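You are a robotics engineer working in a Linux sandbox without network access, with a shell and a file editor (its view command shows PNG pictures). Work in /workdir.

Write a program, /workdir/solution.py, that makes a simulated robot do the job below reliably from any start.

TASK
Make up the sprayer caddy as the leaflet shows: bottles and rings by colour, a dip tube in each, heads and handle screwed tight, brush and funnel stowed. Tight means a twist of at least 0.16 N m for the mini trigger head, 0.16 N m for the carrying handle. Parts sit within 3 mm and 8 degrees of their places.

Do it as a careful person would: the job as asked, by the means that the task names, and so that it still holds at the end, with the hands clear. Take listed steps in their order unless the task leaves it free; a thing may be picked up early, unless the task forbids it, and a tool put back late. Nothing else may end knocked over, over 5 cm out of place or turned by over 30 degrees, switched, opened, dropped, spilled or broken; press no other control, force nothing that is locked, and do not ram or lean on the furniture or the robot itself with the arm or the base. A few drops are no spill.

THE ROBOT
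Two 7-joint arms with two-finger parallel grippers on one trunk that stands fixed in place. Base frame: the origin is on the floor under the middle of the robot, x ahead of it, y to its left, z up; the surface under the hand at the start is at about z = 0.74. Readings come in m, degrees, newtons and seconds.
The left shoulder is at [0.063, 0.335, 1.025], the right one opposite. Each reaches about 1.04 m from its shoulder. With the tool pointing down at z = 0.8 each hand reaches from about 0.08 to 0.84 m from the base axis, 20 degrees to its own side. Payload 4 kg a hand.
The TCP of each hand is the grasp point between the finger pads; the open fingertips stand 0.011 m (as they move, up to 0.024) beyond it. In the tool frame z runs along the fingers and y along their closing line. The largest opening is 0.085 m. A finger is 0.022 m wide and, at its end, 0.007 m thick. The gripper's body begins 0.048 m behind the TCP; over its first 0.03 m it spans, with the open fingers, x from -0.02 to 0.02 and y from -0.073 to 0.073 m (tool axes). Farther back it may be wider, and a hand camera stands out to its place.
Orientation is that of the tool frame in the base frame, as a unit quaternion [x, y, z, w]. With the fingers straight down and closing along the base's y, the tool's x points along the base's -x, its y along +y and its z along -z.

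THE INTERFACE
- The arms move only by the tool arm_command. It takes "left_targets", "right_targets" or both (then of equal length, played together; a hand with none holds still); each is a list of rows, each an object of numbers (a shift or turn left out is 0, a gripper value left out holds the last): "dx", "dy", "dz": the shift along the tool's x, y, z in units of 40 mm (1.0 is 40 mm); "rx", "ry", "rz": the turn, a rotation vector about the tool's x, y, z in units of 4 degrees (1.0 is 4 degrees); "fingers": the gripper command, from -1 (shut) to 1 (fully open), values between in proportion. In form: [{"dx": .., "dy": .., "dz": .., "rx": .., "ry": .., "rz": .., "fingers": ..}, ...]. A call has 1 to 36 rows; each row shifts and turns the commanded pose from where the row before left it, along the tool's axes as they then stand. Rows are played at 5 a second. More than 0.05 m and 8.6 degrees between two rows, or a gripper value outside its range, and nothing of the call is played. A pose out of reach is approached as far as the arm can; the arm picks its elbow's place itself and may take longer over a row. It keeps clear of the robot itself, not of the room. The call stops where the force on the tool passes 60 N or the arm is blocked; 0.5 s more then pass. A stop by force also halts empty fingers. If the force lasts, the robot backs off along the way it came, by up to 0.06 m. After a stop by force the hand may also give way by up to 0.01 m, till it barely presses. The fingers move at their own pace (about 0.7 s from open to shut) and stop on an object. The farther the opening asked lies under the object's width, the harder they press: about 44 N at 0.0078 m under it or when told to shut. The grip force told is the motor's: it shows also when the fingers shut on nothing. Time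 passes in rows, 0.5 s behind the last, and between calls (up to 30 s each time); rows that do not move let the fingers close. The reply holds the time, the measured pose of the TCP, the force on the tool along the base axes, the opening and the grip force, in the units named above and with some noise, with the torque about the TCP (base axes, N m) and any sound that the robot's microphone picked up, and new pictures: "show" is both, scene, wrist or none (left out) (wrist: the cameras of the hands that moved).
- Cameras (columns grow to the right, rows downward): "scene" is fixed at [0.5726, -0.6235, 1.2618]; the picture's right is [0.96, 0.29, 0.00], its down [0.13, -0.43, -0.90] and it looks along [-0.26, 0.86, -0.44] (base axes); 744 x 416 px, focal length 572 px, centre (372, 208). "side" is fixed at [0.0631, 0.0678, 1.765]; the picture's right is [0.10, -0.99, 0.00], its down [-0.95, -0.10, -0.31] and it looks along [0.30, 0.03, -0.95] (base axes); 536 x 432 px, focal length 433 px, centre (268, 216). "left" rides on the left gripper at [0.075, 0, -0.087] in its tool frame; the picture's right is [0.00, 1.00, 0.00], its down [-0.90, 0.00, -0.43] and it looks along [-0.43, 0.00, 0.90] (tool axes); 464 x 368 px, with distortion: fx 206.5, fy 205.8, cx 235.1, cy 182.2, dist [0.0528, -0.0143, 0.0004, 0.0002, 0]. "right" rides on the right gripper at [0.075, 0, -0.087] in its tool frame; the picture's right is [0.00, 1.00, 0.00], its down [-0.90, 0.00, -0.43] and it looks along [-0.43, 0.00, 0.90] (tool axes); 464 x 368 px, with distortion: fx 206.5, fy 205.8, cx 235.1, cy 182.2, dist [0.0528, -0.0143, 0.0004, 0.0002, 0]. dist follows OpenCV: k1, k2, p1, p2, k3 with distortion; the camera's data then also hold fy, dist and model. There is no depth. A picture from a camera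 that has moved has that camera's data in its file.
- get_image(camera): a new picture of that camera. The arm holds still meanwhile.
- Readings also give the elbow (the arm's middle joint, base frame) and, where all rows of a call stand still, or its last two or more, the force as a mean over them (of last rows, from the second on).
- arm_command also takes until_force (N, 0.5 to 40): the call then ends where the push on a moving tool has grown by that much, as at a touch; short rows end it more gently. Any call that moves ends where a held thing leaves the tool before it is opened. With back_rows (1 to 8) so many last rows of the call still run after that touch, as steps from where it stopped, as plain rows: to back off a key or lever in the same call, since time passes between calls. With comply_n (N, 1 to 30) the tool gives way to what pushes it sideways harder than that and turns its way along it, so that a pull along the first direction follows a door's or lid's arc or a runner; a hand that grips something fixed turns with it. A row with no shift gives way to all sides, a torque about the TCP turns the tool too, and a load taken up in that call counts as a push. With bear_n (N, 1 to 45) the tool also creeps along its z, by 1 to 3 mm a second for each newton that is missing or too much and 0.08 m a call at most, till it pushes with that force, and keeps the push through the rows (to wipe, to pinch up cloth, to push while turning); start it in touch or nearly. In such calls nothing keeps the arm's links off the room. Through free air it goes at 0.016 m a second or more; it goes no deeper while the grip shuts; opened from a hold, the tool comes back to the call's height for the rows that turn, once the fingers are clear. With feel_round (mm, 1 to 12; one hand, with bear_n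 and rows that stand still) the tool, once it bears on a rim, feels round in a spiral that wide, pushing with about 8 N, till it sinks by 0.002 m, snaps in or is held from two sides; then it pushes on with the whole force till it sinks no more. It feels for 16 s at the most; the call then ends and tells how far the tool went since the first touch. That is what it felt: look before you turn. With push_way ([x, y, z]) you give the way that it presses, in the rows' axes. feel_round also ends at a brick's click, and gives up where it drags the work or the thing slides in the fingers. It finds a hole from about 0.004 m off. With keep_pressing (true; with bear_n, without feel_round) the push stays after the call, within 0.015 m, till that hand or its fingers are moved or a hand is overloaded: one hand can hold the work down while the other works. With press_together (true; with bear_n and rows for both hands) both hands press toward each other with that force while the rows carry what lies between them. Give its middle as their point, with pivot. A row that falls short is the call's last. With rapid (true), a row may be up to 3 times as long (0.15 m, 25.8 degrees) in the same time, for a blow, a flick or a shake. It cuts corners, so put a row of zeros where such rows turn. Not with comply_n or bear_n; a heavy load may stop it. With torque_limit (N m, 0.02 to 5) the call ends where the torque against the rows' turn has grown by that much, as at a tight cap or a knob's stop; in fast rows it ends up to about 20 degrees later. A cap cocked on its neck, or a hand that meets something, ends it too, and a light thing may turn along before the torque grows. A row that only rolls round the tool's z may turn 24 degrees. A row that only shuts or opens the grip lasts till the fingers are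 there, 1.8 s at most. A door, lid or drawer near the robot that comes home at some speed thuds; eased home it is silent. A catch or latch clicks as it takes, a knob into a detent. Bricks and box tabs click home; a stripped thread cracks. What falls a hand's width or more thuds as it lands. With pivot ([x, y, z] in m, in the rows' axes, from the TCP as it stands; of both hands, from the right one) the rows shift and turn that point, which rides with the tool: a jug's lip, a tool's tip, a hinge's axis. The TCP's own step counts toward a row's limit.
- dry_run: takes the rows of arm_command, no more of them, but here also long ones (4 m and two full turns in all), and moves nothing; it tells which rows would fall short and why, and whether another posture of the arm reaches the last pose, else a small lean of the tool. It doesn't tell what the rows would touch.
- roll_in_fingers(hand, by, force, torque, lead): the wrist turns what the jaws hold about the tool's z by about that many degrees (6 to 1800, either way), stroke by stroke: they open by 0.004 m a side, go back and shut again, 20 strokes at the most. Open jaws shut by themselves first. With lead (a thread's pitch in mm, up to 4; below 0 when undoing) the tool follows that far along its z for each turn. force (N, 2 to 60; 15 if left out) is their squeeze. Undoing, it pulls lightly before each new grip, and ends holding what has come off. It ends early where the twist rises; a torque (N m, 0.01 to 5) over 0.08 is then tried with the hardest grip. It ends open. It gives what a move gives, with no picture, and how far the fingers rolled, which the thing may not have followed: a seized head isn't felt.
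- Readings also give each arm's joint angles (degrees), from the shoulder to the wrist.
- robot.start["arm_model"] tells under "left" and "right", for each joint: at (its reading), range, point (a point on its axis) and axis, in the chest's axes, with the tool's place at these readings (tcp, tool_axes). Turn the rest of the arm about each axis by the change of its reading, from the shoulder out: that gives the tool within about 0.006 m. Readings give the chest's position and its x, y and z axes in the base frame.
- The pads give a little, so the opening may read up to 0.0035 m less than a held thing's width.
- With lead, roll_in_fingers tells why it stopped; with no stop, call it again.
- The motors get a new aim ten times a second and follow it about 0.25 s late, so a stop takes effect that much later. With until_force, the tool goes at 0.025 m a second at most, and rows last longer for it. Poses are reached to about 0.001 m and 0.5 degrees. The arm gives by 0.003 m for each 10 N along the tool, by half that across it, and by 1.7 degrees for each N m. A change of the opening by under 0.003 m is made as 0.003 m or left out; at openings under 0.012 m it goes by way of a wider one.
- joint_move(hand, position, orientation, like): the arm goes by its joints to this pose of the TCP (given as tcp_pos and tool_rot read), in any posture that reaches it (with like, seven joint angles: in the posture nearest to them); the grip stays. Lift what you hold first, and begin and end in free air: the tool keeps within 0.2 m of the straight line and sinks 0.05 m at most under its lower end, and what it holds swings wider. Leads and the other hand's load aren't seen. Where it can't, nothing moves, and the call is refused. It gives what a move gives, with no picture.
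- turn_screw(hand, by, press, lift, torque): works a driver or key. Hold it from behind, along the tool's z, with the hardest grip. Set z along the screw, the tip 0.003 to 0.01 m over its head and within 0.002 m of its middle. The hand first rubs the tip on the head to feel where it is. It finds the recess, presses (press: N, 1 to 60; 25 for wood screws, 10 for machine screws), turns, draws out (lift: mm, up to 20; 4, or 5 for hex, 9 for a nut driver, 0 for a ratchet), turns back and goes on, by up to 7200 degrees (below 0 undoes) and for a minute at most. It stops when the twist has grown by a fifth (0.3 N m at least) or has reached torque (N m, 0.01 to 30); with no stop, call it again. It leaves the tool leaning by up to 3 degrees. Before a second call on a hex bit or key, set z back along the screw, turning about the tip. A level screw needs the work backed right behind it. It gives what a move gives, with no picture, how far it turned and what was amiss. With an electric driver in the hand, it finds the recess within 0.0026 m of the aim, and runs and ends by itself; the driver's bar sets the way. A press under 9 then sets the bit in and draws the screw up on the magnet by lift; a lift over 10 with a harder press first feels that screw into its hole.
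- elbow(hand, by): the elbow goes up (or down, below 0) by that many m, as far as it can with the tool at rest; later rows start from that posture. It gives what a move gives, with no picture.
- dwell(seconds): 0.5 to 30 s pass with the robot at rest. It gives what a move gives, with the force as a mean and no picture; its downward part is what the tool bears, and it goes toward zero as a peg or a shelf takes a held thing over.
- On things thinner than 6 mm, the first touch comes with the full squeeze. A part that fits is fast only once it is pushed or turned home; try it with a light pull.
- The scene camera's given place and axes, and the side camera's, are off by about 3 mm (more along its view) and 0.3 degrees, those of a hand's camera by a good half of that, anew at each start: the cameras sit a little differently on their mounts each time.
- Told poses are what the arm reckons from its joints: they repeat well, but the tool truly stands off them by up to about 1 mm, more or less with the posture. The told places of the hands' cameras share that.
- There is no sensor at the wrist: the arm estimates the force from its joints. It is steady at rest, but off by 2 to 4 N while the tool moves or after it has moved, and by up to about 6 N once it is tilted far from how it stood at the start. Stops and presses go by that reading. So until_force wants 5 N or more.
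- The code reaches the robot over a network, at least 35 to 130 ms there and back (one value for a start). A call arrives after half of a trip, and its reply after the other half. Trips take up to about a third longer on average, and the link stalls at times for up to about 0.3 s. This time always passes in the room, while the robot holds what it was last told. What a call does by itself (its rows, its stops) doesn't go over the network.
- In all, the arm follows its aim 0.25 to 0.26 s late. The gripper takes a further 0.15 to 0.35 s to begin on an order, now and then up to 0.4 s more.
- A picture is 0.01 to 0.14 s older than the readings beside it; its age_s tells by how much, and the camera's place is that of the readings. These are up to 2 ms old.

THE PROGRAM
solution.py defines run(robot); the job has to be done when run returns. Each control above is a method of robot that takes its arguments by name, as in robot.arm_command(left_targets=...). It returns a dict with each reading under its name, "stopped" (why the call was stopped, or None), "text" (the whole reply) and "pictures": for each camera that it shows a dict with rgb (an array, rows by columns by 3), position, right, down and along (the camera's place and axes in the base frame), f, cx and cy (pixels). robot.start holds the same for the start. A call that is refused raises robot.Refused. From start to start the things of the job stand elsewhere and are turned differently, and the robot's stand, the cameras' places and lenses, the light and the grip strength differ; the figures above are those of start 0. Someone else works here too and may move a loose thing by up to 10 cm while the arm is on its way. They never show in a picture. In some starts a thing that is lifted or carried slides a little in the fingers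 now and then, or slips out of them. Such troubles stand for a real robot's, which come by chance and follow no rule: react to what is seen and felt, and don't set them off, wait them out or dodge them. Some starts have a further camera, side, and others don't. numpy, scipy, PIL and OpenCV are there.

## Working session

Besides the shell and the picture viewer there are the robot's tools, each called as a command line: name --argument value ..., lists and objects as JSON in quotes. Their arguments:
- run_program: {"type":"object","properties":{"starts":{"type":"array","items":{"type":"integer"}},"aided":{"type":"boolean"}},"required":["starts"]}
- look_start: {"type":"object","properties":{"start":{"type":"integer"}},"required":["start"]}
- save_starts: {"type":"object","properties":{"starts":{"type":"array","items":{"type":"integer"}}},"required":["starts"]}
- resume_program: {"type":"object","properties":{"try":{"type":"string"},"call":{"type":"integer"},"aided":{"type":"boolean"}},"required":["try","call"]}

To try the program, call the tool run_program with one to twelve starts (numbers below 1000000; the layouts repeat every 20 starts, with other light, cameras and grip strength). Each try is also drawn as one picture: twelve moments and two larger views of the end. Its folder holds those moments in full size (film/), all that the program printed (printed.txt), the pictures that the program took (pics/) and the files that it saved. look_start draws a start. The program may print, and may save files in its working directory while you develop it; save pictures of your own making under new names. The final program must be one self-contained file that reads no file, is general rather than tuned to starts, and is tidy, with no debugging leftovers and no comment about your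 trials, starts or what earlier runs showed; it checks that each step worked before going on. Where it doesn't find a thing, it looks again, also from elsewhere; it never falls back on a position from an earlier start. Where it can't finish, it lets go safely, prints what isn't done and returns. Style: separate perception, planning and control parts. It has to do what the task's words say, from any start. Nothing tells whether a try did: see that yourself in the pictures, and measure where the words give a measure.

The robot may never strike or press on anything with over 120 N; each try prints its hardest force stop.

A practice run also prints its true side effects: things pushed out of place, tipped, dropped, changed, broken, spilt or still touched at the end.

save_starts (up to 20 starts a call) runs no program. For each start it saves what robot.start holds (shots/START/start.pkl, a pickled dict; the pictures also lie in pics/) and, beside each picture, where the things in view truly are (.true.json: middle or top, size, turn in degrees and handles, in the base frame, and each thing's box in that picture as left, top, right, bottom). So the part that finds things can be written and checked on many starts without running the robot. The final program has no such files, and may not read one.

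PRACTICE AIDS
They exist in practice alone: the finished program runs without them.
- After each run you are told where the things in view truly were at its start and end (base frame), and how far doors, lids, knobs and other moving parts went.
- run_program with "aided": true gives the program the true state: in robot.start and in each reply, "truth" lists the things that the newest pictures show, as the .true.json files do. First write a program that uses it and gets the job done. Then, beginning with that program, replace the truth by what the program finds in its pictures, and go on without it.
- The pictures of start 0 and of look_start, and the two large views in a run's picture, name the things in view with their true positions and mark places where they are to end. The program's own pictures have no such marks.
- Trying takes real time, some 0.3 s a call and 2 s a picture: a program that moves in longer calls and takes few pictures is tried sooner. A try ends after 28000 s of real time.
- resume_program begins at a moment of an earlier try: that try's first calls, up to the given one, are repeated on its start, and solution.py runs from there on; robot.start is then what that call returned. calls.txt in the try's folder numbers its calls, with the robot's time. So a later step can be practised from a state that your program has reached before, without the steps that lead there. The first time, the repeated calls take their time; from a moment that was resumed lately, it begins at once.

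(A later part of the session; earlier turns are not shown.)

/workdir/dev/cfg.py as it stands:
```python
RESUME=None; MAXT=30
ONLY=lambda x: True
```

```bash
cd /workdir; cat src/g_job.py dev/h.py
```

```text
# ======================================================================================
# The job
# ======================================================================================

class Job:
    """Fills the caddy's slots in the leaflet's order."""

    PATIENCE = 8        # failures after which a slot is given up

    def __init__(self, robot):
        self.body = Body(robot)
        self.scene = Scene(self.nearest_wall())
        self.pilot = Pilot(self.body, self.scene)
        self.hands = Hands(self.body, self.scene, self.pilot)
        self.slot = None        # the one that is being worked on
        self.sought = []        # lost things that have been looked for

    def nearest_wall(self):
        """The wall on the left can be no nearer than the left arm stands at the start."""
        hand = carry(self.body.tool("left"), whole_hand(WIDEST).corners)[:, 1].max()
        arm = self.body.arms["left"].balls(self.body.joints("left"))[0][:, 1].max() + Arm.GIRTH
        return max(hand, arm, self.body.arms["left"].shoulder[1] + 0.12) + 5 * MM

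    def wanted(self, kind, colour):
        """How many things of a kind and colour the job needs but has not found."""
        needed = sum((slot.kind, slot.colour) == (kind, colour) and not slot.part for slot in self.scene.slots)
        return (needed if kind in FITS else 1) - len(self.scene.loose(kind, colour))

    def find_all(self, views, kind, colour=None, **where):
        """Searches the views for what is wanted of a kind; if they fall short, returns the best false trail."""
        while self.wanted(kind, colour) > 0:
            sighting = self.scene.find(views, kind, colour, **where)
            if not sighting.credible:
                return sighting
        return None

    def survey(self):
        scene = self.scene
        fixed = [self.body.view(camera, picture) for camera, picture in self.body.robot.start["pictures"].items()
                 if camera not in HANDS]
        views = self.pilot.scan_table()
        for hand in HANDS:
            own = [view for view in views if view.hand == hand]
            error = self.body.calibrate(hand, sorted(own, key=lambda view: view.pose[2, 2])[:2])
            for view in own:
                view.pose = view.pose @ error
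        scene.wall = find_wall(views) or scene.wall
        scene.things = scene.others(scene.one("unseen"))
        self.find_all(views, "caddy")
        self.find_all(views + fixed, "leaflet", area=np.array([[0.65, -0.15], [1.0, 0.45]]))
        for kind in ("rack", "board"):
            self.find_all(views, kind)
        for kind, colour in itertools.product(("bottle", "ring"), POCKETS):
            self.find_all(views + fixed * (kind == "bottle"), kind, colour)
        for kind in ("handle", "tube", "brush"):
            self.find_all(views, kind)
        board = scene.one("board")
        views = [view for view in views if view.hand == "right"]
        if board:
            along = board.pose[:3, 0] * np.sign(board.pose[0, 0])
            stations = (0.12, PITCHED), (0.06, FACING), (-0.06, FACING), (-0.17, FACING)
            views += self.pilot.scan("right", [(*(board.centre + offset * along)[:2], 0.9, lean) for offset, lean in stations])
        self.find_all(views, "funnel")
        if board:
            self.find_all(views, "head", area=np.clip(board.centre[:2] + [[-0.28, -0.14], [0.28, 0.14]], *scene.area()))

    def hunt(self, kind, colour):
        """Looks for what is missing: round where it was last, all over the table, and closely at what looked most like it."""
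        scene = self.scene

        def look_round(point, reach, fallen):
            views, area = self.pilot.scan_round(point), scene.area(point, reach)
            if self.find_all(views, kind, colour, area=area) and fallen:
                self.find_all(views, kind, colour, area=scene.area(point, 0.1), fallen=True)

        for old in [thing for thing in scene.last_seen if (thing.kind, thing.colour) == (kind, colour)]:
            if self.wanted(kind, colour) > 0:
                look_round(old.centre, 0.16, kind in FITS)
        if self.wanted(kind, colour) > 0:
            trail = self.find_all(self.pilot.scan_table(), kind, colour)
            if trail and trail.in_sight:
                look_round(trail.thing.centre, 0.08, kind in FITS)
        if self.wanted(kind, colour) <= 0:
            scene.last_seen = [thing for thing in scene.last_seen if (thing.kind, thing.colour) != (kind, colour)]

    def catch_up(self):
        """Looks for what has gone from its place, so that the hands can keep clear of it."""
        while news := [thing for thing in self.scene.last_seen if thing not in self.sought]:
            self.sought += [thing for thing in news if thing.name == news[0].name]
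            self.hunt(news[0].kind, news[0].colour)
        if not self.scene.one("caddy"):
            self.hunt("caddy", None)
        if not self.scene.one("caddy"):
            raise Trouble("the caddy is nowhere to be seen")

    def choose(self, slots):
        """The slot, part and plan to go on with, and the least room that the plan leaves."""
        for least_room, detours in ((1.5 * MM, False), (1.5 * MM, True), (0.3 * MM, True), (-1 * MM, True)):
            best = Plan(), None, None
            for slot in slots if slots[0].colour else slots[:1]:
                for part in self.scene.loose(slot.kind, slot.colour):
                    plan = self.hands.planner(part, least_room).plan(slot, self.scene.seat(slot), detours=detours)
                    best = min(best, (plan, slot, part), key=lambda option: option[0].cost)
                    if best[0].cost < (2.3 if part.pose[2, 2] < 0.9 else 0.8):
                        return *best, least_room
            if best[0].start:
                return *best, least_room
        raise Trouble(f"no way to take and fit the {slots[0].name}")

    def carry_on(self, slot, part):
        """Takes a held part one step nearer to its slot. One that is held badly is put down, to be taken anew."""
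        for least_room in (1.5 * MM, 0.0) if self.hands.doubts < 2 else ():
            step = self.hands.planner(part, least_room).plan(slot, self.scene.seat(slot), self.hands.held(part)).step
            if isinstance(step, Meeting):
                return self.hands.hand_over(part, step)
            if step:
                return self.hands.fit(part, slot, step) if step.in_slot else self.hands.set_down(part, step)
        slot.failures += 0.5
        return self.hands.put_away(part)

    def advance(self, slots):
        """One step towards filling one of the slots, which are all of a kind."""
        part = self.scene.load("left") or self.scene.load("right")
        if not part:
            slots = sorted(slots, key=lambda slot: (not slot.part, slot.failures))
            self.slot = slots[0]
        self.catch_up()
        if part:
            return self.carry_on(self.slot, part)
        if self.slot.part:
            return self.hands.retighten(self.slot)
        if not self.scene.loose(self.slot.kind, self.slot.colour):
            self.hunt(self.slot.kind, self.slot.colour)
        plan, self.slot, part, least_room = self.choose(slots)
        return self.hands.take(part, plan.start, least_room)

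    def recover(self):
        """Sorts out what the hands hold after a step that failed, and looks whether things still stand as they did."""
        target, self.hands.target = self.hands.target, None
        for hand in HANDS:
            self.body.rest(hand)
            if self.scene.load(hand) and not self.body.holds(hand):
                self.hands.release(self.scene.load(hand))
                target = None
            elif self.body.holds(hand) and not self.scene.load(hand):
                self.hands.let_go(hand, min(WIDEST, self.body.opening(hand) + 0.014))
        if target:
            self.hands.misses.append(target.tool)
            if not self.scene.load(target.hand):
                self.scene.review(self.pilot.scan_round(target.tool[:3, 3]), target.tool[:3, 3], 0.1)

    def attempt(self, step, *arguments):
        """Runs a step and returns how much of a failure it was, from 0 to 1."""
        try:
            step(*arguments)
            return 0.0
        except Moved as moved:
            print(f"Not where it was: {moved}.")
            return 0.5
        except Exception as trouble:
            print(f"Trouble: {trouble}.")
            if step != self.recover:
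                self.attempt(self.recover)
            return 1.0

    def open_slots(self, kind):
        """The slots of a kind that are still worth a try and have all that goes under them."""
        slots = self.scene.slots
        return [slot for k, slot in enumerate(slots) if slot.kind == kind and not slot.done and slot.failures < self.PATIENCE
                and all(other.done for other in slots[:k] if slot.pocket and other.pocket == slot.pocket)]

    def empty_hands(self):
        for hand, _ in itertools.product(HANDS, range(10)):
            if self.scene.load(hand):
                self.attempt(self.hands.put_away, self.scene.load(hand))

    def run(self):
        if self.attempt(self.survey):
            self.attempt(self.survey)
        for kind in FITS:
            while slots := self.open_slots(kind):
                failure = self.attempt(self.advance, slots)
                for slot in [self.slot] if self.slot in slots else slots:
                    slot.failures += failure
                if self.slot.failures >= self.PATIENCE:
                    self.empty_hands()
        for hand in HANDS:
            self.attempt(self.pilot.park, hand)
        undone = [slot.name for slot in self.scene.slots if not slot.done]
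        print("Not done: " + ", ".join(undone) + "." if undone else "The caddy is made up.")


def run(robot):
    cv2.setNumThreads(1)
    Job(robot).run()
# ---- development harness ----
import sys,time,pickle,os,traceback,builtins,resource
np.set_printoptions(precision=4,suppress=True,linewidth=200,legacy='1.25')
exec(open('/workdir/dev/cfg.py').read())
D=dict(calls=0,pics=0,t=0,job=None,truth=[],n=0); LOG=open('log.txt','w',buffering=1); VIEWS=open('views.pkl','wb'); T0=time.time()
def log(*a): builtins.print(f"{D['t']:.0f}s c{D['calls']} u{time.process_time():.0f}",*a,file=LOG)
SHORT=[]
class Abort(BaseException): pass
def print(*a):
    e=sys.exc_info()[1]
    if e and not isinstance(e,(Trouble,Moved)): log(traceback.format_exc()); SHORT.append(traceback.format_exc()[-500:])
    log('PRINT',*a); SHORT.append(f"{D['t']:.0f}s "+' '.join(map(str,a))[:150])
    if len(SHORT)>=globals().get('MAXT',99): raise Abort()
class Proxy:
    def __init__(s,r): s.r=r; s.start=r.start; s.Refused=r.Refused
    def __getattr__(s,n):
        def f(**k):
            try: r=getattr(s.r,n)(**k)
            except s.Refused as e: log('REFUSED',n,str(e)[:200]); raise
            finally: D['calls']+=1
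            D['t']=r.get('time_s',D['t'])
            if r.get('truth'): t=r['truth']; D['truth']=t['things'] if isinstance(t,dict) else t
            if n=='get_image': D['pics']+=1
            else:
                h=k.get('hand') or ('left' if 'left_targets' in k else 'right'); rows=k.get(h+'_targets',[])
                extra=[l[:160] for l in r['text'].split('\n') if not l.startswith(('left_','right_','chest','time_s')) and not any(w in l for w in('joints allow','stops so far','hardest press of'))]
                log('   .',n[:5],h[0],len(rows),{a:b for a,b in k.items() if a in('until_force','bear_n','torque_limit')} or '',np.array(r[h+'_tcp_pos']),'F',r[h+'_force'],'Mz',r[h+'_torque'][2],'w',r[h+'_opening'],r[h+'_grasp_force'],'q',np.round(r[h+'_joint angles']).astype(int),*extra)
            return r
        return f
def dump_things(): return [(t.kind,t.pose.copy(),t.colour,t.hand) for t in D['job'].scene.things]
def picture(tag,view,things,others):
    os.makedirs('ov',exist_ok=True); t=things[0]; c=carry(view.placed(t),t.shape.centre); u,d=view.project(c); r=max(28,min(200,1.5*t.shape.radius*view.focal[0]/max(d,.03))); k=300/(2*r)
    im=cv2.warpAffine(view.rgb,np.array([[k,0,150-k*u[0]],[0,k,150-k*u[1]]]),(300,300),flags=cv2.INTER_CUBIC)
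    for t in things:
        for p in visible_edges(view,t,others,step=max(1.5,5/k))[1]: cv2.circle(im,tuple(np.round(((p-u)*k+150)*16).astype(int)),12,(255,0,255),-1,cv2.LINE_AA,4)
    D['n']+=1; cv2.putText(im,f"{D['n']} {tag}",(3,14),0,.45,(255,255,0),1); cv2.imwrite(f"ov/{D['n']:03d}.jpg",im[...,::-1]); return f"ov{D['n']}"
def wrap_method(cls,name,after=None,before=None):
    f=getattr(cls,name)
    def g(self,*a,**k):
        b=before(self,*a,**k) if before else None
        r=f(self,*a,**k)
        if after: after(self,r,b,*a,**k)
        return r
    setattr(cls,name,g)
def dp(A,B): return f"d{((B[:3,3]-A[:3,3])*1000).round(1)} r{np.degrees(rotation_vector(B[:3,:3]@A[:3,:3].T)).round(1)}"
def terr(thing,P):
    c=carry(P,thing.shape.centre); k=[t for t in D['truth'] if thing.kind in t['name'] and (not thing.colour or thing.colour in t['name'])]
    k=min(k,key=lambda t:np.linalg.norm(np.array(t['centre'])-c),default=None)
    return '' if k is None or np.linalg.norm(k['centre']-c)>.05 else f"truth-est {((k['centre']-c)*1000).round(1)} tilt {k.get('tilt')}"
def sg(s): return f"m{s.match:.2f} s{s.support:.2f}"
def _view(self,r,b,camera,pic):
    r.index=D['pics']; pickle.dump((r.index,camera,{k:v for k,v in pic.items() if k!='rgb'},cv2.imencode('.png',r.rgb)[1],self.mounts.get(camera,np.eye(4)),r.tools,r.openings,r.table_colour,dump_things() if D['job'] else []),VIEWS); VIEWS.flush()
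wrap_method(Body,'view',_view)
wrap_method(Body,'calibrate',lambda s,r,b,h,v:log('calib',h,(r[:3,3]*1000).round(2)))
_search=search
def search(views,known,thing,*a,**k):
    r=_search(views,known,thing,*a,**k); v=min(views,key=lambda v:np.linalg.norm(v.project(r.thing.centre)[0]-[232,150])+1e3*(v.hand is None))
    log('search',r.thing.name,sg(r),r.credible,r.thing.centre,f'tilt {angle_between(r.thing.pose[:3,2],Z):.0f}',terr(r.thing,r.thing.pose),picture('find '+sg(r),v,[r.thing],known)); return r
_examine=examine
def examine(*a,**k): D['last']=r=_examine(*a,**k); return r
_polish=polish
def polish(*a,**k): D['last']=r=_polish(*a,**k); return r
wrap_method(Scene,'recheck',lambda s,r,b,t,v,near:log(' recheck',t.name,r,sg(D['last']),dp(b,t.pose),terr(t,t.pose),f'v{v[-1].index}',picture('re '+sg(D['last']),v[-1],[t],s.things) if (not r or t is D.get('target')) else ''),lambda s,t,v,near:t.pose.copy())
wrap_method(Scene,'measure_load',lambda s,r,b,t,v,h:log(' load',t.name,sg(r),dp(b[0],r.thing.pose),(t.pose[:3,3]*1000).round(1),terr(t,v.placed(t)),f'v{v.index}','SLID'*(h.pose is not b[0]),f'px{v.shift(t.at(b[1],t.hand),t):.1f}',picture('load '+sg(r),v,[r.thing],s.others(t))),lambda s,t,v,h:(h.pose,t.pose.copy()))
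wrap_method(Scene,'measure_offered',lambda s,r,b,t,v:log(' offered',t.name,sg(r),dp(t.pose,r.thing.pose),f'v{v[-1].index}',picture('offer '+sg(r),v[-1],[r.thing],s.others(t))))
wrap_method(Scene,'aim',lambda s,r,b,slot,v:log(' aim',r[:3,3],dp(s.seat(slot),r),v and picture('aim',v[-1],[x.part for x in s.slots[::-1] if x.pocket==slot.pocket and x.part and slot.kind in ON_BOTTLE] or [s.one('caddy')],s.things)))
wrap_method(Scene,'inspect',lambda s,r,b,slot,v:log(' inspect',slot.name,r,sg(D['last']),dp(slot.part.pose,D['last'].thing.pose),terr(slot.part,slot.part.pose),f'v{v[-1].index}',picture('insp '+sg(D['last']),v[-1],[D['last'].thing],s.others(slot.part))))
wrap_method(Hands,'put_away',None,lambda s,p:log('PUTAWAY',p.name))
wrap_method(Hands,'retighten',None,lambda s,slot:log('RETIGHTEN',slot.name))
def sd(st): return f"{st.hand} tilt {angle_between(st.tool[:3,2],-Z):.0f} w{st.grasp.width/MM:.0f} at {st.tool[:3,3]} cost {st.cost:.2f} open {st.opening:.3f} rise {st.rise:.3f}"
wrap_method(Hands,'take',None,lambda s,p,st,lr:(D.update(target=p),log('TAKE',p.name,sd(st),lr)))
wrap_method(Hands,'hand_over',None,lambda s,p,m:log('HANDOVER',p.name,m.taker,m.place[:3,3],f'{m.cost:.2f}'))
wrap_method(Hands,'set_down',None,lambda s,p,st:log('SETDOWN',p.name,sd(st)))
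wrap_method(Hands,'fit',lambda s,r,b,p,slot,st:(log('DONE',slot.name),checkpoint()),lambda s,p,slot,st:log('FIT',slot.name,sd(st)))
wrap_method(Hands,'press_in',lambda s,r,b,p,slot,st:log(' in:',slot.kind,r,'calls',D['calls']-b,dp(st.tool,s.body.tool(st.hand)),'seat',st.place[:3,3]),lambda *a:D['calls'])
wrap_method(Hands,'tighten',lambda s,r,b,slot,*a:log(' tight',slot.kind,f'from {b:.0f} turned {b-slot.spin:.0f} spin {wrap(slot.spin):.0f}'),lambda s,slot,*a:slot.spin)
wrap_method(Hands,'wind',lambda s,r,b,slot,h,*a,**k:log(f'  wind {slot.wound:.1f} twist {s.body.twist(h)} w{s.body.opening(h)}'))
wrap_method(Body,'track',None,lambda s,h,g,*a:log('    . off',((s.tool(h)[:3,3]-g[:3,3])*1000).round(1)) if gap(s.tool(h),g)>.0012 else 0)
wrap_method(Job,'hunt',lambda s,r,b,*a:log('HUNT',*a,s.wanted(*a)))
def checkpoint():
    j=D['job']; sc=j.scene; os.makedirs('cp',exist_ok=True)
    pickle.dump(dict(things=dump_things(),slots=[(sc.things.index(x.part) if x.part else None,x.spin,x.done) for x in sc.slots],wall=sc.wall,mounts=j.body.mounts,colours=j.body.table_colours,start={k:v for k,v in D['start'].items() if k not in('pictures','truth')},calls=D['calls']),open(f"cp/{D['calls']}.pkl",'wb')); log('CHECKPOINT',D['calls'])
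wrap_method(Job,'survey',lambda s,r,b:(log('SURVEYED wall',s.scene.wall,len(s.scene.things)),checkpoint()))
def run(robot):
    cv2.setNumThreads(1); p=Proxy(robot); D['start']=robot.start; cp=None
    if RESUME:
        cp=pickle.load(open(f'/workdir/runs/{RESUME[0]}/cp/{RESUME[1]}.pkl','rb')); D['start']=p.start=cp['start']; D['calls']=cp['calls']
    try:
        D['job']=j=Job(p)
        if cp:
            j.body.readings=robot.start; j.body.aims={h:j.body.tool(h) for h in HANDS}; sc=j.scene; sc.wall=cp['wall']; sc.things=[make(k,P,c) for k,P,c,h in cp['things']]; j.body.mounts=cp['mounts']; j.body.table_colours=cp['colours']; j.survey=lambda:None
            for x,(i,spin,done) in zip(sc.slots,cp['slots']): x.part=None if i is None else sc.things[i]; x.spin=spin; x.done=done
        if 'ONLY0' in globals(): globals()['ONLY']=ONLY0(j)
        for x in j.scene.slots:
            if not ONLY(x): x.failures=99
        if 'setup' in globals(): setup(j)
        j.run()
    except Abort: pass
    except Exception: log(traceback.format_exc()); SHORT.append(traceback.format_exc()[-900:])
    builtins.print('\n'.join(SHORT[-14:]),f"\nsim {D['t']:.0f} cpu {time.process_time():.0f} real {time.time()-T0:.0f} calls {D['calls']} mem {resource.getrusage(0).ru_maxrss//1024}")
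```

```bash
cd /workdir; cat dev/t39.py; echo ------; cat dev/t8.py; echo -----; cat dev/cp.py; echo ----; cat dev/mk.py; grep -n "wall" dev/*.py | grep -v "^dev/h.py" | cut -c1-160
```

```text
from cp import *
import warnings; warnings.simplefilter('ignore')
def find_edge(views):
    xs = np.arange(0.17, 0.42, 0.002)
    grids = table_profile(views, xs, np.arange(-0.25, 0.42, 0.005))
    steps = np.linalg.norm(grids[:, 4:] - grids[:, :-4], axis=3)
    heights = typical(steps.swapaxes(0, 1).reshape(len(xs) - 4, -1))
    return xs,heights
for s in range(10):
    vs=load_views(f'025_start{s}',range(1,9)); xs,h=find_edge(list(vs.values())); k=np.flatnonzero((h>0.04)&(h>=np.roll(h,1))&(h>=np.roll(h,-1)))
    print(s,[(round(xs[i+2],3),round(h[i],2)) for i in k], 'floor',np.median(h[-30:]).round(3))
for s in range(10,20):
    xs,h=find_edge(survey_views(s)[1]); k=np.flatnonzero((h>0.04)&(h>=np.roll(h,1))&(h>=np.roll(h,-1)))
    print(s,[(round(xs[i+2],3),round(h[i],2)) for i in k], 'floor',np.median(h[-30:]).round(3))
------
from dv import *
def settle(t):
    low=carry(t.pose,t.shape.corners)[:,2].min()
    if low<TABLE or (t.kind!='head' and low<TABLE+.003): t.pose=shifted(t.pose,(TABLE-low)*Z)
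    return t
def world(s):
    yw,T=pickle.load(open(f'/workdir/dev/world{s}.pkl','rb')); things=[settle(make(k,p,c)) for k,p,c in T]; S=load(s)[0]['start']
    rack=things[2]
    things.append(Thing('fixture',Shape([Solid(box((60,450),(-300,-70),(0,125))),Solid(box((330,600),(-500,-170),(0,300)))]),rack.pose))
    return yw,things,{h:Arm(S['arm_model'][h],S) for h in HANDS}
DBG={}
def desc(st):
    T=st.place@st.grasp.tool; return f"{angle_between(T[:3,2],-Z):.0f}°w{st.grasp.width/MM:.0f}"
def sim(s,routes=True,kinds=None):
    yw,things,arms=world(s); caddy=things[0]; out=[]
    P={h:Posture(arms[h].solve(PARKED[h])[0][0],PARKED[h],WIDEST) for h in HANDS}; nj=[0,0]
    def space(h,other=None):
        o=other or P[OTHER[h]]; return Space(arms[h],[t for t in things if not t.hand]+o.bodies(),yw,np.vstack([arms[OTHER[h]].balls(o.joints)[0],arms[OTHER[h]].trunk]))
    def go(h,goal,what):
        if routes:
            sp=space(h); r=Router(sp,P[h],goal).find()
            if r is None: out.append(f'NOROUTE({what})'); sp.things=[t.at(t.pose) for t in sp.things]; DBG.setdefault('r',[]).append((sp,Posture(P[h].joints,P[h].tool,P[h].opening,P[h].load and P[h].load.at(P[h].load.pose,h)),goal))
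            else: nj[any(l.joints is not None for l in r)]+=1
        setp(h,goal)
    def setp(h,goal): P[h].tool=goal; P[h].joints=arms[h].solve(goal)[0][0]
    def park(h,goals):
        T=PARKED[h]
        if gap(P[h].tool,T)>.001: go(h,T,'park')
    slots=[Slot(k,c) for k in('bottle','ring','tube','head') for c in POCKETS]+[Slot(k) for k in('handle','funnel','brush')]; used=set(); bottles={}
    J=lambda:{h:P[h].joints for h in HANDS}
    for kind in FITS:
      todo=[x for x in slots if x.kind==kind]; t0=time.time(); out.append(f'| {kind}')
      while todo:
        opts=[]
        for det in (False,True):
         for slot in todo if kind in('bottle','ring') else todo[:1]:
          seat=(bottles[slot.pocket].pose@pose([0,0,slot.fit.height]) if kind in('ring','tube','head') else caddy.pose@pose([*slot.spot,slot.fit.height]))
          for part in [t for t in things if t.kind==kind and t.colour==slot.colour and t not in used]:
            if kinds and kind not in kinds: opts.append((0,slot,seat,part,None)); break
            pl=Planner(arms,things,yw,J(),part); plan=pl.plan(slot,seat,detours=det)
            opts.append((plan.cost,slot,seat,part,plan)); 
            if plan.cost<(2.4 if kind=='head' else 0.8): break
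          if opts[-1][0]<0.8: break
         if min(o[0] for o in opts)<3.5: break
        c,slot,seat,part,plan=min(opts,key=lambda o:o[0]); todo.remove(slot); used.add(part)
        if plan is None: pass
        elif plan.start is None:
            pl=Planner(arms,[t.at(t.pose) for t in things if t is not part],yw,J(),part.at(part.pose)); DBG[kind]=pl,slot,seat; out.append(f'NOPLAN({len(pl.picks(pl.nodes,part.pose))},{len(pl.fittings(slot,seat,pl.nodes))})')
        else:
          txt=f'{c:.1f}'
          for _ in range(3):
            a=plan.start; h=a.hand; park(OTHER[h],[a.backed_off]); P[h].opening=a.opening; go(h,a.backed_off,'pick'); setp(h,a.clear); P[h].opening=a.grasp.width
            part.hand=h; part.pose=invert(a.grasp.tool); P[h].load=part; g=a.grasp; txt+=f'{h[0]}{desc(a)}'
            for _ in range(3):
                b=Planner(arms,things,yw,J(),part).plan(slot,seat,g).step
                if not isinstance(b,Meeting): break
                park(b.taker,[b.place@g.tool]); go(h,b.place@g.tool,'give'); P[b.taker].opening=b.grasp.width+.014; go(b.taker,advanced(b.place@b.grasp.tool,-BACK_OFF),'take'); setp(b.taker,b.place@b.grasp.tool)
                P[h].load=None; P[h].opening=g.width+.014; setp(h,advanced(P[h].tool,-BACK_OFF-.02)); g=b.grasp; part.hand=b.taker; part.pose=invert(g.tool); P[b.taker].load=part; P[b.taker].opening=g.width; park(h,[P[b.taker].tool]); h=b.taker; txt+=f'>{h[0]}'
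            if b is None: txt+='LOST'; P[h].load=None; break
            park(OTHER[h],[b.clear]); go(h,b.clear,'place'); setp(h,b.backed_off); P[h].opening=b.opening; P[h].load=None; txt+='' if b.way[2]>.015 else 's'
            if b.in_slot:
                seat=shifted(b.place,-slot.fit.slide*Z)
                if kind in('funnel','brush'): txt+='='+desc(b)
                break
            part.hand=None; part.pose=b.place; txt+=f'_DOWN{b.place[:2,3].round(2)}{b.place[2,2]:.0f}_'; plan=Planner(arms,things,yw,J(),part).plan(slot,seat)
            if plan.start is None: txt+='LOST'; break
          out.append(txt)
        part.hand=None; part.pose=shifted(seat,-slot.fit.thread*Z)
        if kind=='bottle': bottles[slot.pocket]=part
        if kind=='head': part.pose=pose(part.pose[:3,3],caddy.pose[:3,:3]@turn(Z,180*(slot.spot[0]<0)))
        if kind=='handle': part.pose=pose(part.pose[:3,3],caddy.pose[:3,:3])
      if kinds and kind not in kinds: out.pop()
      else: out.append(f't{time.time()-t0:.0f}')
    print(s,' '.join(out),nj,flush=True)
if __name__=='__main__':
    for s in eval(sys.argv[1]): sim(s,kinds=sys.argv[2].split(',') if len(sys.argv)>2 else None)
-----
from dv import *
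class FakeRobot:
    Refused=Exception
    def __init__(s,start): s.start=start
def load_cp(run,call):
    cp=pickle.load(open(sorted(glob.glob(f'/workdir/runs/{run}*/cp/{call}.pkl'))[0],'rb')); j=Job(FakeRobot(cp['start'])); sc=j.scene
    sc.wall=cp['wall']; sc.things=[make(k,P,c) for k,P,c,h in cp['things']]; j.body.mounts=cp['mounts']
    for x,(i,spin,done) in zip(sc.slots,cp['slots']): x.part=None if i is None else sc.things[i]; x.spin=spin; x.done=done
    return j
def load_views(run,want):
    out={}; f=open(sorted(glob.glob(f'/workdir/runs/{run}*/views.pkl'))[0],'rb')
    while True:
        try: i,cam,pic,png,mount,tools,openings,col,things=pickle.load(f)
        except EOFError: return out
        if i in want and cam in HANDS:
            v=View(dict(pic,rgb=cv2.imdecode(png,1)),mount,cam,tools,openings,col); v.things=[make(k,P,c).at(P,h) for k,P,c,h in things]; out[i]=v
def sd(st): return st and (f"{st.hand} tilt {angle_between(st.tool[:3,2],-Z):.0f} w{st.grasp.width/MM:.0f} at {st.tool[:3,3]} cost {st.cost:.2f}" if isinstance(st,Stop) else f"meet {st.taker} {st.cost:.2f}")
----
import sys,glob
parts=[open(f).read().strip('\n') for f in sorted(glob.glob('/workdir/src/*.py'))]+[open('/workdir/dev/'+f).read() for f in sys.argv[1:]]
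open('/workdir/solution.py','w').write('\n\n\n'.join(parts)+'\n')
dev/cp.py:7:    sc.wall=cp['wall']; sc.things=[make(k,P,c) for k,P,c,h in cp['things']]; j.body.mounts=cp['mounts']
dev/t12.py:4:    print(pl.part.pose, pl.wall)
dev/t6.py:4:    L,V,F,M=survey_views(s); TT=true_things(L); known=[]; xe=find_front_edge(V); yw=find_wall(V); line=f'{s:2} {xe:.3f} {yw}'[:14]; A=np.array([[xe-
dev/t9.py:4:    b=things[3]; line=f'{s} wall {yw:.3f} board {b.pose[:2,3]} {heading(b.pose[:3,0]):.0f} '
dev/worlds.py:4:    L,V,F,M=survey_views(s,(1,2,3,4,5,6,12,13,16,17,18,19)); known=[]; C=V[8:]; V=V[:8]; yw=find_wall(V); A=np.array([[.21,-.32],[.92,yw]])
```

```bash
cd /workdir; cat src/c1_vision.py
```

```text
# ======================================================================================
# Perception: pictures
# ======================================================================================

TABLE = 0.74


def ramp(values, start, end):
    return np.clip((values - start) / (end - start), 0, 1)


def sample(image, pixels):
    """Bilinear values of an image at (..., 2) pixel positions."""
    flat = pixels.reshape(-1, 2).astype(np.float32)
    padded = np.vstack([flat, np.zeros((-len(flat) % 256, 2), np.float32)]).reshape(-1, 256, 2)
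    values = cv2.remap(image, padded, None, cv2.INTER_LINEAR, borderMode=cv2.BORDER_REPLICATE)
    return values.reshape(-1, *image.shape[2:])[:len(flat)].reshape(pixels.shape[:-1] + image.shape[2:])


class View:
    """A picture with its camera's pose and the state of both hands when it was taken."""

    # Tones with a hue: middle and half width of the hue in degrees, and the saturation from which they count.
    HUES = dict(red=(2, 10, 0.35), orange=(21, 9, 0.70), wood=(29, 10, 0.33), yellow=(49, 9, 0.40),
                green=(126, 28, 0.20), teal=(178, 20, 0.30), blue=(221, 18, 0.30))

    def __init__(self, picture, mount_error, hand, tools, openings, table_colour=None):
        self.rgb = picture["rgb"]
        self.size = np.array(self.rgb.shape[1::-1])
        axes = orthonormal(np.array([picture["right"], picture["down"], picture["along"]]).T)
        self.pose = pose(picture["position"], axes) @ mount_error
        self.focal = np.array([picture["f"], picture.get("fy", picture["f"])])
        self.middle = np.array([picture["cx"], picture["cy"]]) - 0.5
        self.distortion = np.array(picture.get("dist", np.zeros(5)), float)
        self.hand, self.tools, self.openings = hand, dict(tools), dict(openings)
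        self.table_colour = self._measure_table(table_colour)
        self._tones = {}

    @property
    def eye(self):
        return self.pose[:3, 3]

    def project(self, points):
        """Pixel positions and depths of points given in the base frame."""
        local = (points - self.eye) @ self.pose[:3, :3]
        depth = local[..., 2]
        xy = local[..., :2] / np.maximum(depth, 0.01)[..., None]
        r2 = np.minimum(np.sum(xy * xy, axis=-1, keepdims=True), 2.5)
        k1, k2, p1, p2 = self.distortion[:4]
        xy = xy * (1 + r2 * (k1 + k2 * r2) + 2 * (xy @ [[p2], [p1]])) + r2 * [p2, p1]
        return xy * self.focal + self.middle, depth

    def covers(self, pixels, depth, border=2):
        return (depth > 0.02) & np.all((pixels > border) & (pixels < self.size - 1 - border), axis=-1)

    def placed(self, thing):
        """The thing's pose in the base frame at the time of the picture."""
        return self.tools[thing.hand] @ thing.pose if thing.hand else thing.pose

    def shift(self, thing, moved):
        """How far the picture of a thing moves with it, in pixels."""
        A, B = self.placed(thing), self.placed(moved)
        if not KINDS[thing.kind].turns:
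            B = pose(B[:3, 3], swing(A[:3, 2], B[:3, 2]) @ A[:3, :3])
        before, after = (self.project(carry(T, thing.shape.probes))[0] for T in (A, B))
        return np.sqrt(np.mean(np.sum((after - before) ** 2, axis=1)))

    @cached_property
    def grippers(self):
        return [Thing("gripper", hand_shape(round(self.openings[hand], 3), hand != self.hand), np.eye(4), hand=hand)
                for hand in self.tools]

    def hidden(self, points, things, slack=0.35 * MM):
        """Which points lie behind one of the things."""
        hidden = np.zeros(len(points), bool)
        for thing in things:
            back = invert(self.placed(thing))
            eye, local = carry(back, self.eye), carry(back, points)
            rays = local - eye
            share = np.clip(rays @ (thing.shape.centre - eye) / np.sum(rays * rays, axis=1), 0, 1)
            near = np.linalg.norm(eye + share[:, None] * rays - thing.shape.centre, axis=1) < thing.shape.radius
            near &= ~hidden
            if near.any():
                hidden[near] = thing.shape.hides(eye, local[near], slack)
        return hidden

    def silhouette(self, things, tones=None, grow=2):
        """The pixels that the things cover; with tones, only their solids of these tones."""
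        mask = np.zeros(self.rgb.shape[:2], np.uint8)
        for thing in things:
            for solid in thing.shape.faces:
                if tones is None or solid.tone in tones:
                    pixels, depth = self.project(carry(self.placed(thing), solid.corners))
                    if depth.min() > 0.012:
                        cv2.fillConvexPoly(mask, cv2.convexHull(np.round(pixels).astype(np.int32)), 1)
        return cv2.dilate(mask, np.ones((2 * grow + 1,) * 2, np.uint8)) > 0

    @cached_property
    def masked(self):
        return self.silhouette(self.grippers, grow=3)

    def _measure_table(self, before):
        """The colour of the bare table, which is the white balance of this picture."""
        points = box(np.arange(0.3, 0.72, 0.006), np.arange(-0.25, 0.47, 0.006), [TABLE])
        pixels, depth = self.project(points)
        pixels = pixels[self.covers(pixels, depth)].astype(int)
        pixels = pixels[~self.masked[pixels[:, 1], pixels[:, 0]]]
        colours = np.log(self.rgb[pixels[:, 1], pixels[:, 0]] + 4.0)
        colours = colours[np.ptp(colours, axis=1) < 0.5]
        if len(colours) < 300:
            return before if before is not None else np.median(self.rgb, axis=(0, 1))
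        colour = np.median(colours, axis=0) if before is None else np.log(before + 4.0)
        for _ in range(3):
            offsets = colours - colour
            alike = offsets[(np.ptp(offsets, axis=1) < 0.09) & (np.abs(offsets.mean(axis=1)) < 0.45)]
            if len(alike) > 150:
                colour = colour + np.median(alike, axis=0)
        return np.exp(colour) - 4.0

    def _hue_saturation_value(self):
        return cv2.split(cv2.cvtColor((self.rgb / self.table_colour).astype(np.float32), cv2.COLOR_RGB2HSV))

    def _table_level(self, saturation, value):
        """The brightness of the table round each pixel, shadows and all."""
        small = value[2::4, 2::4]
        plain = (saturation[2::4, 2::4] < 0.12) & (small > 0.7) & (small < 1.55) & ~self.masked[2::4, 2::4]
        level = np.full_like(small, 2.0)
        for _ in range(4):
            weight = (plain & (small < 1.18 * level)).astype(np.float32)
            total, count = (cv2.GaussianBlur(layer, (0, 0), 6) for layer in (small * weight, weight))
            level = (total + 0.02) / (count + 0.02)
        return cv2.resize(level, tuple(self.size))

    def tone(self, name):
        """How well each pixel fits a tone, from 0 to 255."""
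        if name not in self._tones:
            hue, saturation, value = self._hue_saturation_value()
            if name in self.HUES:
                middle, width, least = self.HUES[name]
                fit = (ramp(np.abs(wrap(hue - middle)), width + 4, width - 3)
                       * ramp(saturation, least - 0.1, least + 0.08) * ramp(value, 0.12, 0.25))
                if name == "wood":
                    fit *= ramp(saturation, 0.9, 0.78)
                fit = cv2.morphologyEx(fit.astype(np.float32), cv2.MORPH_CLOSE, np.ones((3, 3), np.uint8))
            elif name == "milky":
                fit = (0.55 * self.tone("pale") + 0.45 * self.tone("white")) / 255
            elif name == "pale":
                fit = ramp(value, 0.5, 0.8) * ramp(saturation, 0.35, 0.2)
            elif name == "print":
                paper = cv2.morphologyEx(cv2.blur(value, (3, 3)), cv2.MORPH_CLOSE, np.ones((61, 61), np.uint8))
                fit = ramp(cv2.blur(value, (5, 5)) / np.maximum(paper, 0.8), 0.85, 0.65)
            elif name == "white":
                fit = ramp(value / self._table_level(saturation, value), 1.03, 1.25) * ramp(saturation, 0.3, 0.18)
            else:
                fit = ramp(value, *((0.55, 0.38) if name == "black" else (0.7, 0.3))) * ramp(saturation * value, 0.2, 0.12)
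            self._tones[name] = (255 * fit).astype(np.uint8)
        return self._tones[name]


# ======================================================================================
# Perception: fitting the edges of models to pictures
# ======================================================================================

def visible_edges(view, thing, others, step=2.5):
    """Points along the thing's visible edges: place, pixel, outward normal in the picture, depth and tone."""
    T = view.placed(thing)
    edges, owners, sharp = thing.shape.edges
    to_eye = unit(carry(invert(T), view.eye) - edges[:, 0])
    facing = np.einsum("nkj,nj->nk", edges[:, 2:], to_eye)
    outline = facing[:, 0] * facing[:, 1] < 0
    keep = outline | (sharp & (facing.min(axis=1) > 0.1))
    edges, owners, outline, facing = edges[keep], owners[keep], outline[keep], facing[keep]
    starts, ends = carry(T, edges[:, 0]), carry(T, edges[:, 1])
    lengths = np.linalg.norm(view.project(ends)[0] - view.project(starts)[0], axis=1).clip(0, 400)
    limits = np.r_[0, np.cumsum(lengths)]
    step = max(step, limits[-1] / 600)
    marks = np.arange(step / 2, limits[-1], step)
    index = np.searchsorted(limits, marks) - 1
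    along = (ends - starts)[index]
    points = starts[index] + along * ((marks - limits[index]) / lengths[index])[:, None]
    pixels, depth = view.project(points)
    normals = unit(view.project(points + 0.2 * MM * unit(along))[0] - pixels) @ [[0, 1], [-1, 0]]
    outward = np.sum(edges[:, 2:] * np.abs(facing[:, ::-1, None]), axis=1)[index] @ T[:3, :3].T
    normals *= np.sign(np.sum((view.project(points + 0.2 * MM * unit(outward))[0] - pixels) * normals, axis=1) + 1e-9)[:, None]
    keep = view.covers(pixels, depth, 4)
    keep[keep] = ~view.hidden(points[keep], [thing])
    keep[keep] = ~view.hidden(points[keep], [other for other in others if other is not thing])
    if thing.kind != "fingers":
        keep[keep] = ~view.hidden(points[keep], view.grippers, slack=-1 * MM)
    else:
        local = carry(invert(T), points)
        keep &= (local[:, 2] > thing.shape.low[2] + 0.1 * MM) | (local[:, 0] > thing.shape.high[0] - 0.1 * MM)
    if not thing.hand:
        keep &= points[:, 2] > TABLE - 3 * MM
    shaded = ("white", "milky") if thing.hand else ()
    tones = np.array([None if face.tone in shaded else face.tone for face in thing.shape.faces], object)[owners]
    is_mark = owners >= len(thing.shape.solids)
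    tones[~outline & ~is_mark] = None
    return points[keep], pixels[keep], normals[keep], depth[keep], tones[index][keep]


def edge_candidates(view, pixels, normals, tones, reach):
    """Offsets along the normals, in pixels, where the picture has an edge, and how much each one counts."""
    offsets = np.arange(-reach - 1.5, reach + 1.6, 0.5)
    line = pixels[:, None] + offsets[:, None] * normals[:, None]
    beside = (normals @ [[0, 1], [-1, 0]])[:, None]
    image = view.rgb.astype(np.float32)
    profile = sum(sample(image, line + k * beside) for k in (-1, 0, 1)) / 3
    contrast = np.linalg.norm(profile[:, 3:] - profile[:, :-3], axis=2)
    before, peak, after = contrast[:, :-2], contrast[:, 1:-1], contrast[:, 2:]
    places = (offsets[:-3] + 0.75)[1:-1] + 0.25 * np.clip((after - before) / np.maximum(2 * peak - before - after, 1e-6), -1, 1)
    relative = peak / (profile.mean(axis=2)[:, 2:-3] + 40)
    weights = np.where((peak > before) & (peak >= after), ramp(relative, 0.025, 0.16), 0)
    neighbours = cv2.dilate(peak.astype(np.float32), np.ones((1, 11), np.uint8))
    weights *= ramp(peak / np.maximum(neighbours, 1e-6), 0.15, 0.6)
    best = np.argsort(-weights, axis=1)[:, :5]
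    places, weights = np.take_along_axis(places, best, 1), np.take_along_axis(weights, best, 1)
    drop = np.zeros_like(weights)
    for tone in set(tones) - {None}:
        rows = tones == tone
        spots = pixels[rows, None] + places[rows, :, None] * normals[rows, None]
        inside, outside = (sample(view.tone(tone), spots + k * normals[rows, None]) / 255 for k in (-1.7, 1.7))
        drop[rows] = inside - outside
    return places, weights * np.interp(drop, [-0.5, 0, 0.5], [0.15, 0.45, 1.0])


@dataclass(eq=False)
class Unknown:
    """A thing whose pose is sought, with the spread (mm and degrees, along its frame's parent axes) it may have."""
    thing: Thing
    shift: tuple
    tilt: tuple
    pivot: np.ndarray = None
    support: float = 0.0      # share of its visible edges that the pictures bear out
    seen: int = 0             # number of visible edge points
    per_view: dict = field(default_factory=dict)


def nudge(T, change, pivot):
    R = Rotation.from_rotvec(change[3:]).as_matrix()
    return pose(pivot + R @ (T[:3, 3] - pivot) + change[:3], R @ T[:3, :3])


def fit_edges(unknowns, views, others=(), floating=(), blurs=(3.0, 2.0, 1.3, 0.9, 0.7)):
    """Moves the unknowns' things so that their edges meet the pictures' edges.

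    The cameras of the floating views may move a little too, so that these only tell how the things stand to each other.
    """
    floating = list(floating)
    things = [unknown.thing for unknown in unknowns]
    others = things + [other for other in others if other not in things]
    spreads = [np.r_[np.broadcast_to(u.shift, 3) * MM, np.radians(np.broadcast_to(u.tilt, 3))] for u in unknowns]
    spreads += [np.r_[[1.5 * MM] * 3, [np.radians(0.15)] * 3]] * len(floating)
    prior = np.concatenate(spreads) ** -2.0
    moved = np.zeros(len(prior))
    pivots = [u.thing.centre if u.pivot is None else np.array(u.pivot, float) for u in unknowns]
    for blur in blurs:
        blocks = []
        for (k, unknown), view in itertools.product(enumerate(unknowns), views):
            thing = unknown.thing
            points, pixels, normals, depth, tones = visible_edges(view, thing, others)
            if not len(points):
                continue
            rays = (pixels - view.middle) / view.focal
            pull = np.c_[normals, -np.sum(normals * rays, axis=1)] @ view.pose[:3, :3].T * (view.focal[0] / depth)[:, None]
            parent = view.tools[thing.hand] if thing.hand else np.eye(4)
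            J = np.zeros((len(points), len(prior)))
            J[:, 6 * k:6 * k + 3] = pull @ parent[:3, :3]
            J[:, 6 * k + 3:6 * k + 6] = np.cross(points - carry(parent, pivots[k]), pull) @ parent[:3, :3]
            if view in floating and thing.hand != view.hand:
                v = 6 * (len(unknowns) + floating.index(view))
                J[:, v:v + 6] = -np.hstack([pull, np.cross(points - view.eye, pull)])
            blocks.append((unknown, view, J, *edge_candidates(view, pixels, normals, tones, np.ceil(2.5 * blur))))
        if not blocks:
            break
        J, places, weights = (np.vstack([block[i] for block in blocks]) for i in (2, 3, 4))
        change = np.zeros(len(prior))
        for _ in range(6):
            odds = weights * np.exp(-0.5 * ((places - (J @ change)[:, None]) / blur) ** 2)
            total = odds.sum(axis=1)
            target = np.sum(odds * places, axis=1) / np.maximum(total, 1e-9)
            weighted = J.T * total / (total + 0.12) / (0.5 + 0.6 * blur) ** 2
            change = np.linalg.solve(weighted @ J + np.diag(prior), weighted @ target - prior * moved)
        moved += change
        for k, thing in enumerate(things):
            thing.pose = nudge(thing.pose, change[6 * k:6 * k + 6], pivots[k])
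            pivots[k] = pivots[k] + change[6 * k:6 * k + 3]
        for k, view in enumerate(floating, len(things)):
            view.pose = nudge(view.pose, change[6 * k:6 * k + 6], view.eye)
    for unknown in unknowns:
        unknown.per_view = {}
    for unknown, view, J, places, weights in blocks:
        met = ramp(weights, 0.03, 0.3) * np.exp(-0.5 * ((places - (J @ change)[:, None]) / 0.8) ** 2)
        unknown.per_view[view] = (met.max(axis=1).mean(), len(met))
    for unknown in unknowns:
        unknown.seen = sum(count for _, count in unknown.per_view.values())
        unknown.support = sum(share * count for share, count in unknown.per_view.values()) / max(unknown.seen, 1)
```

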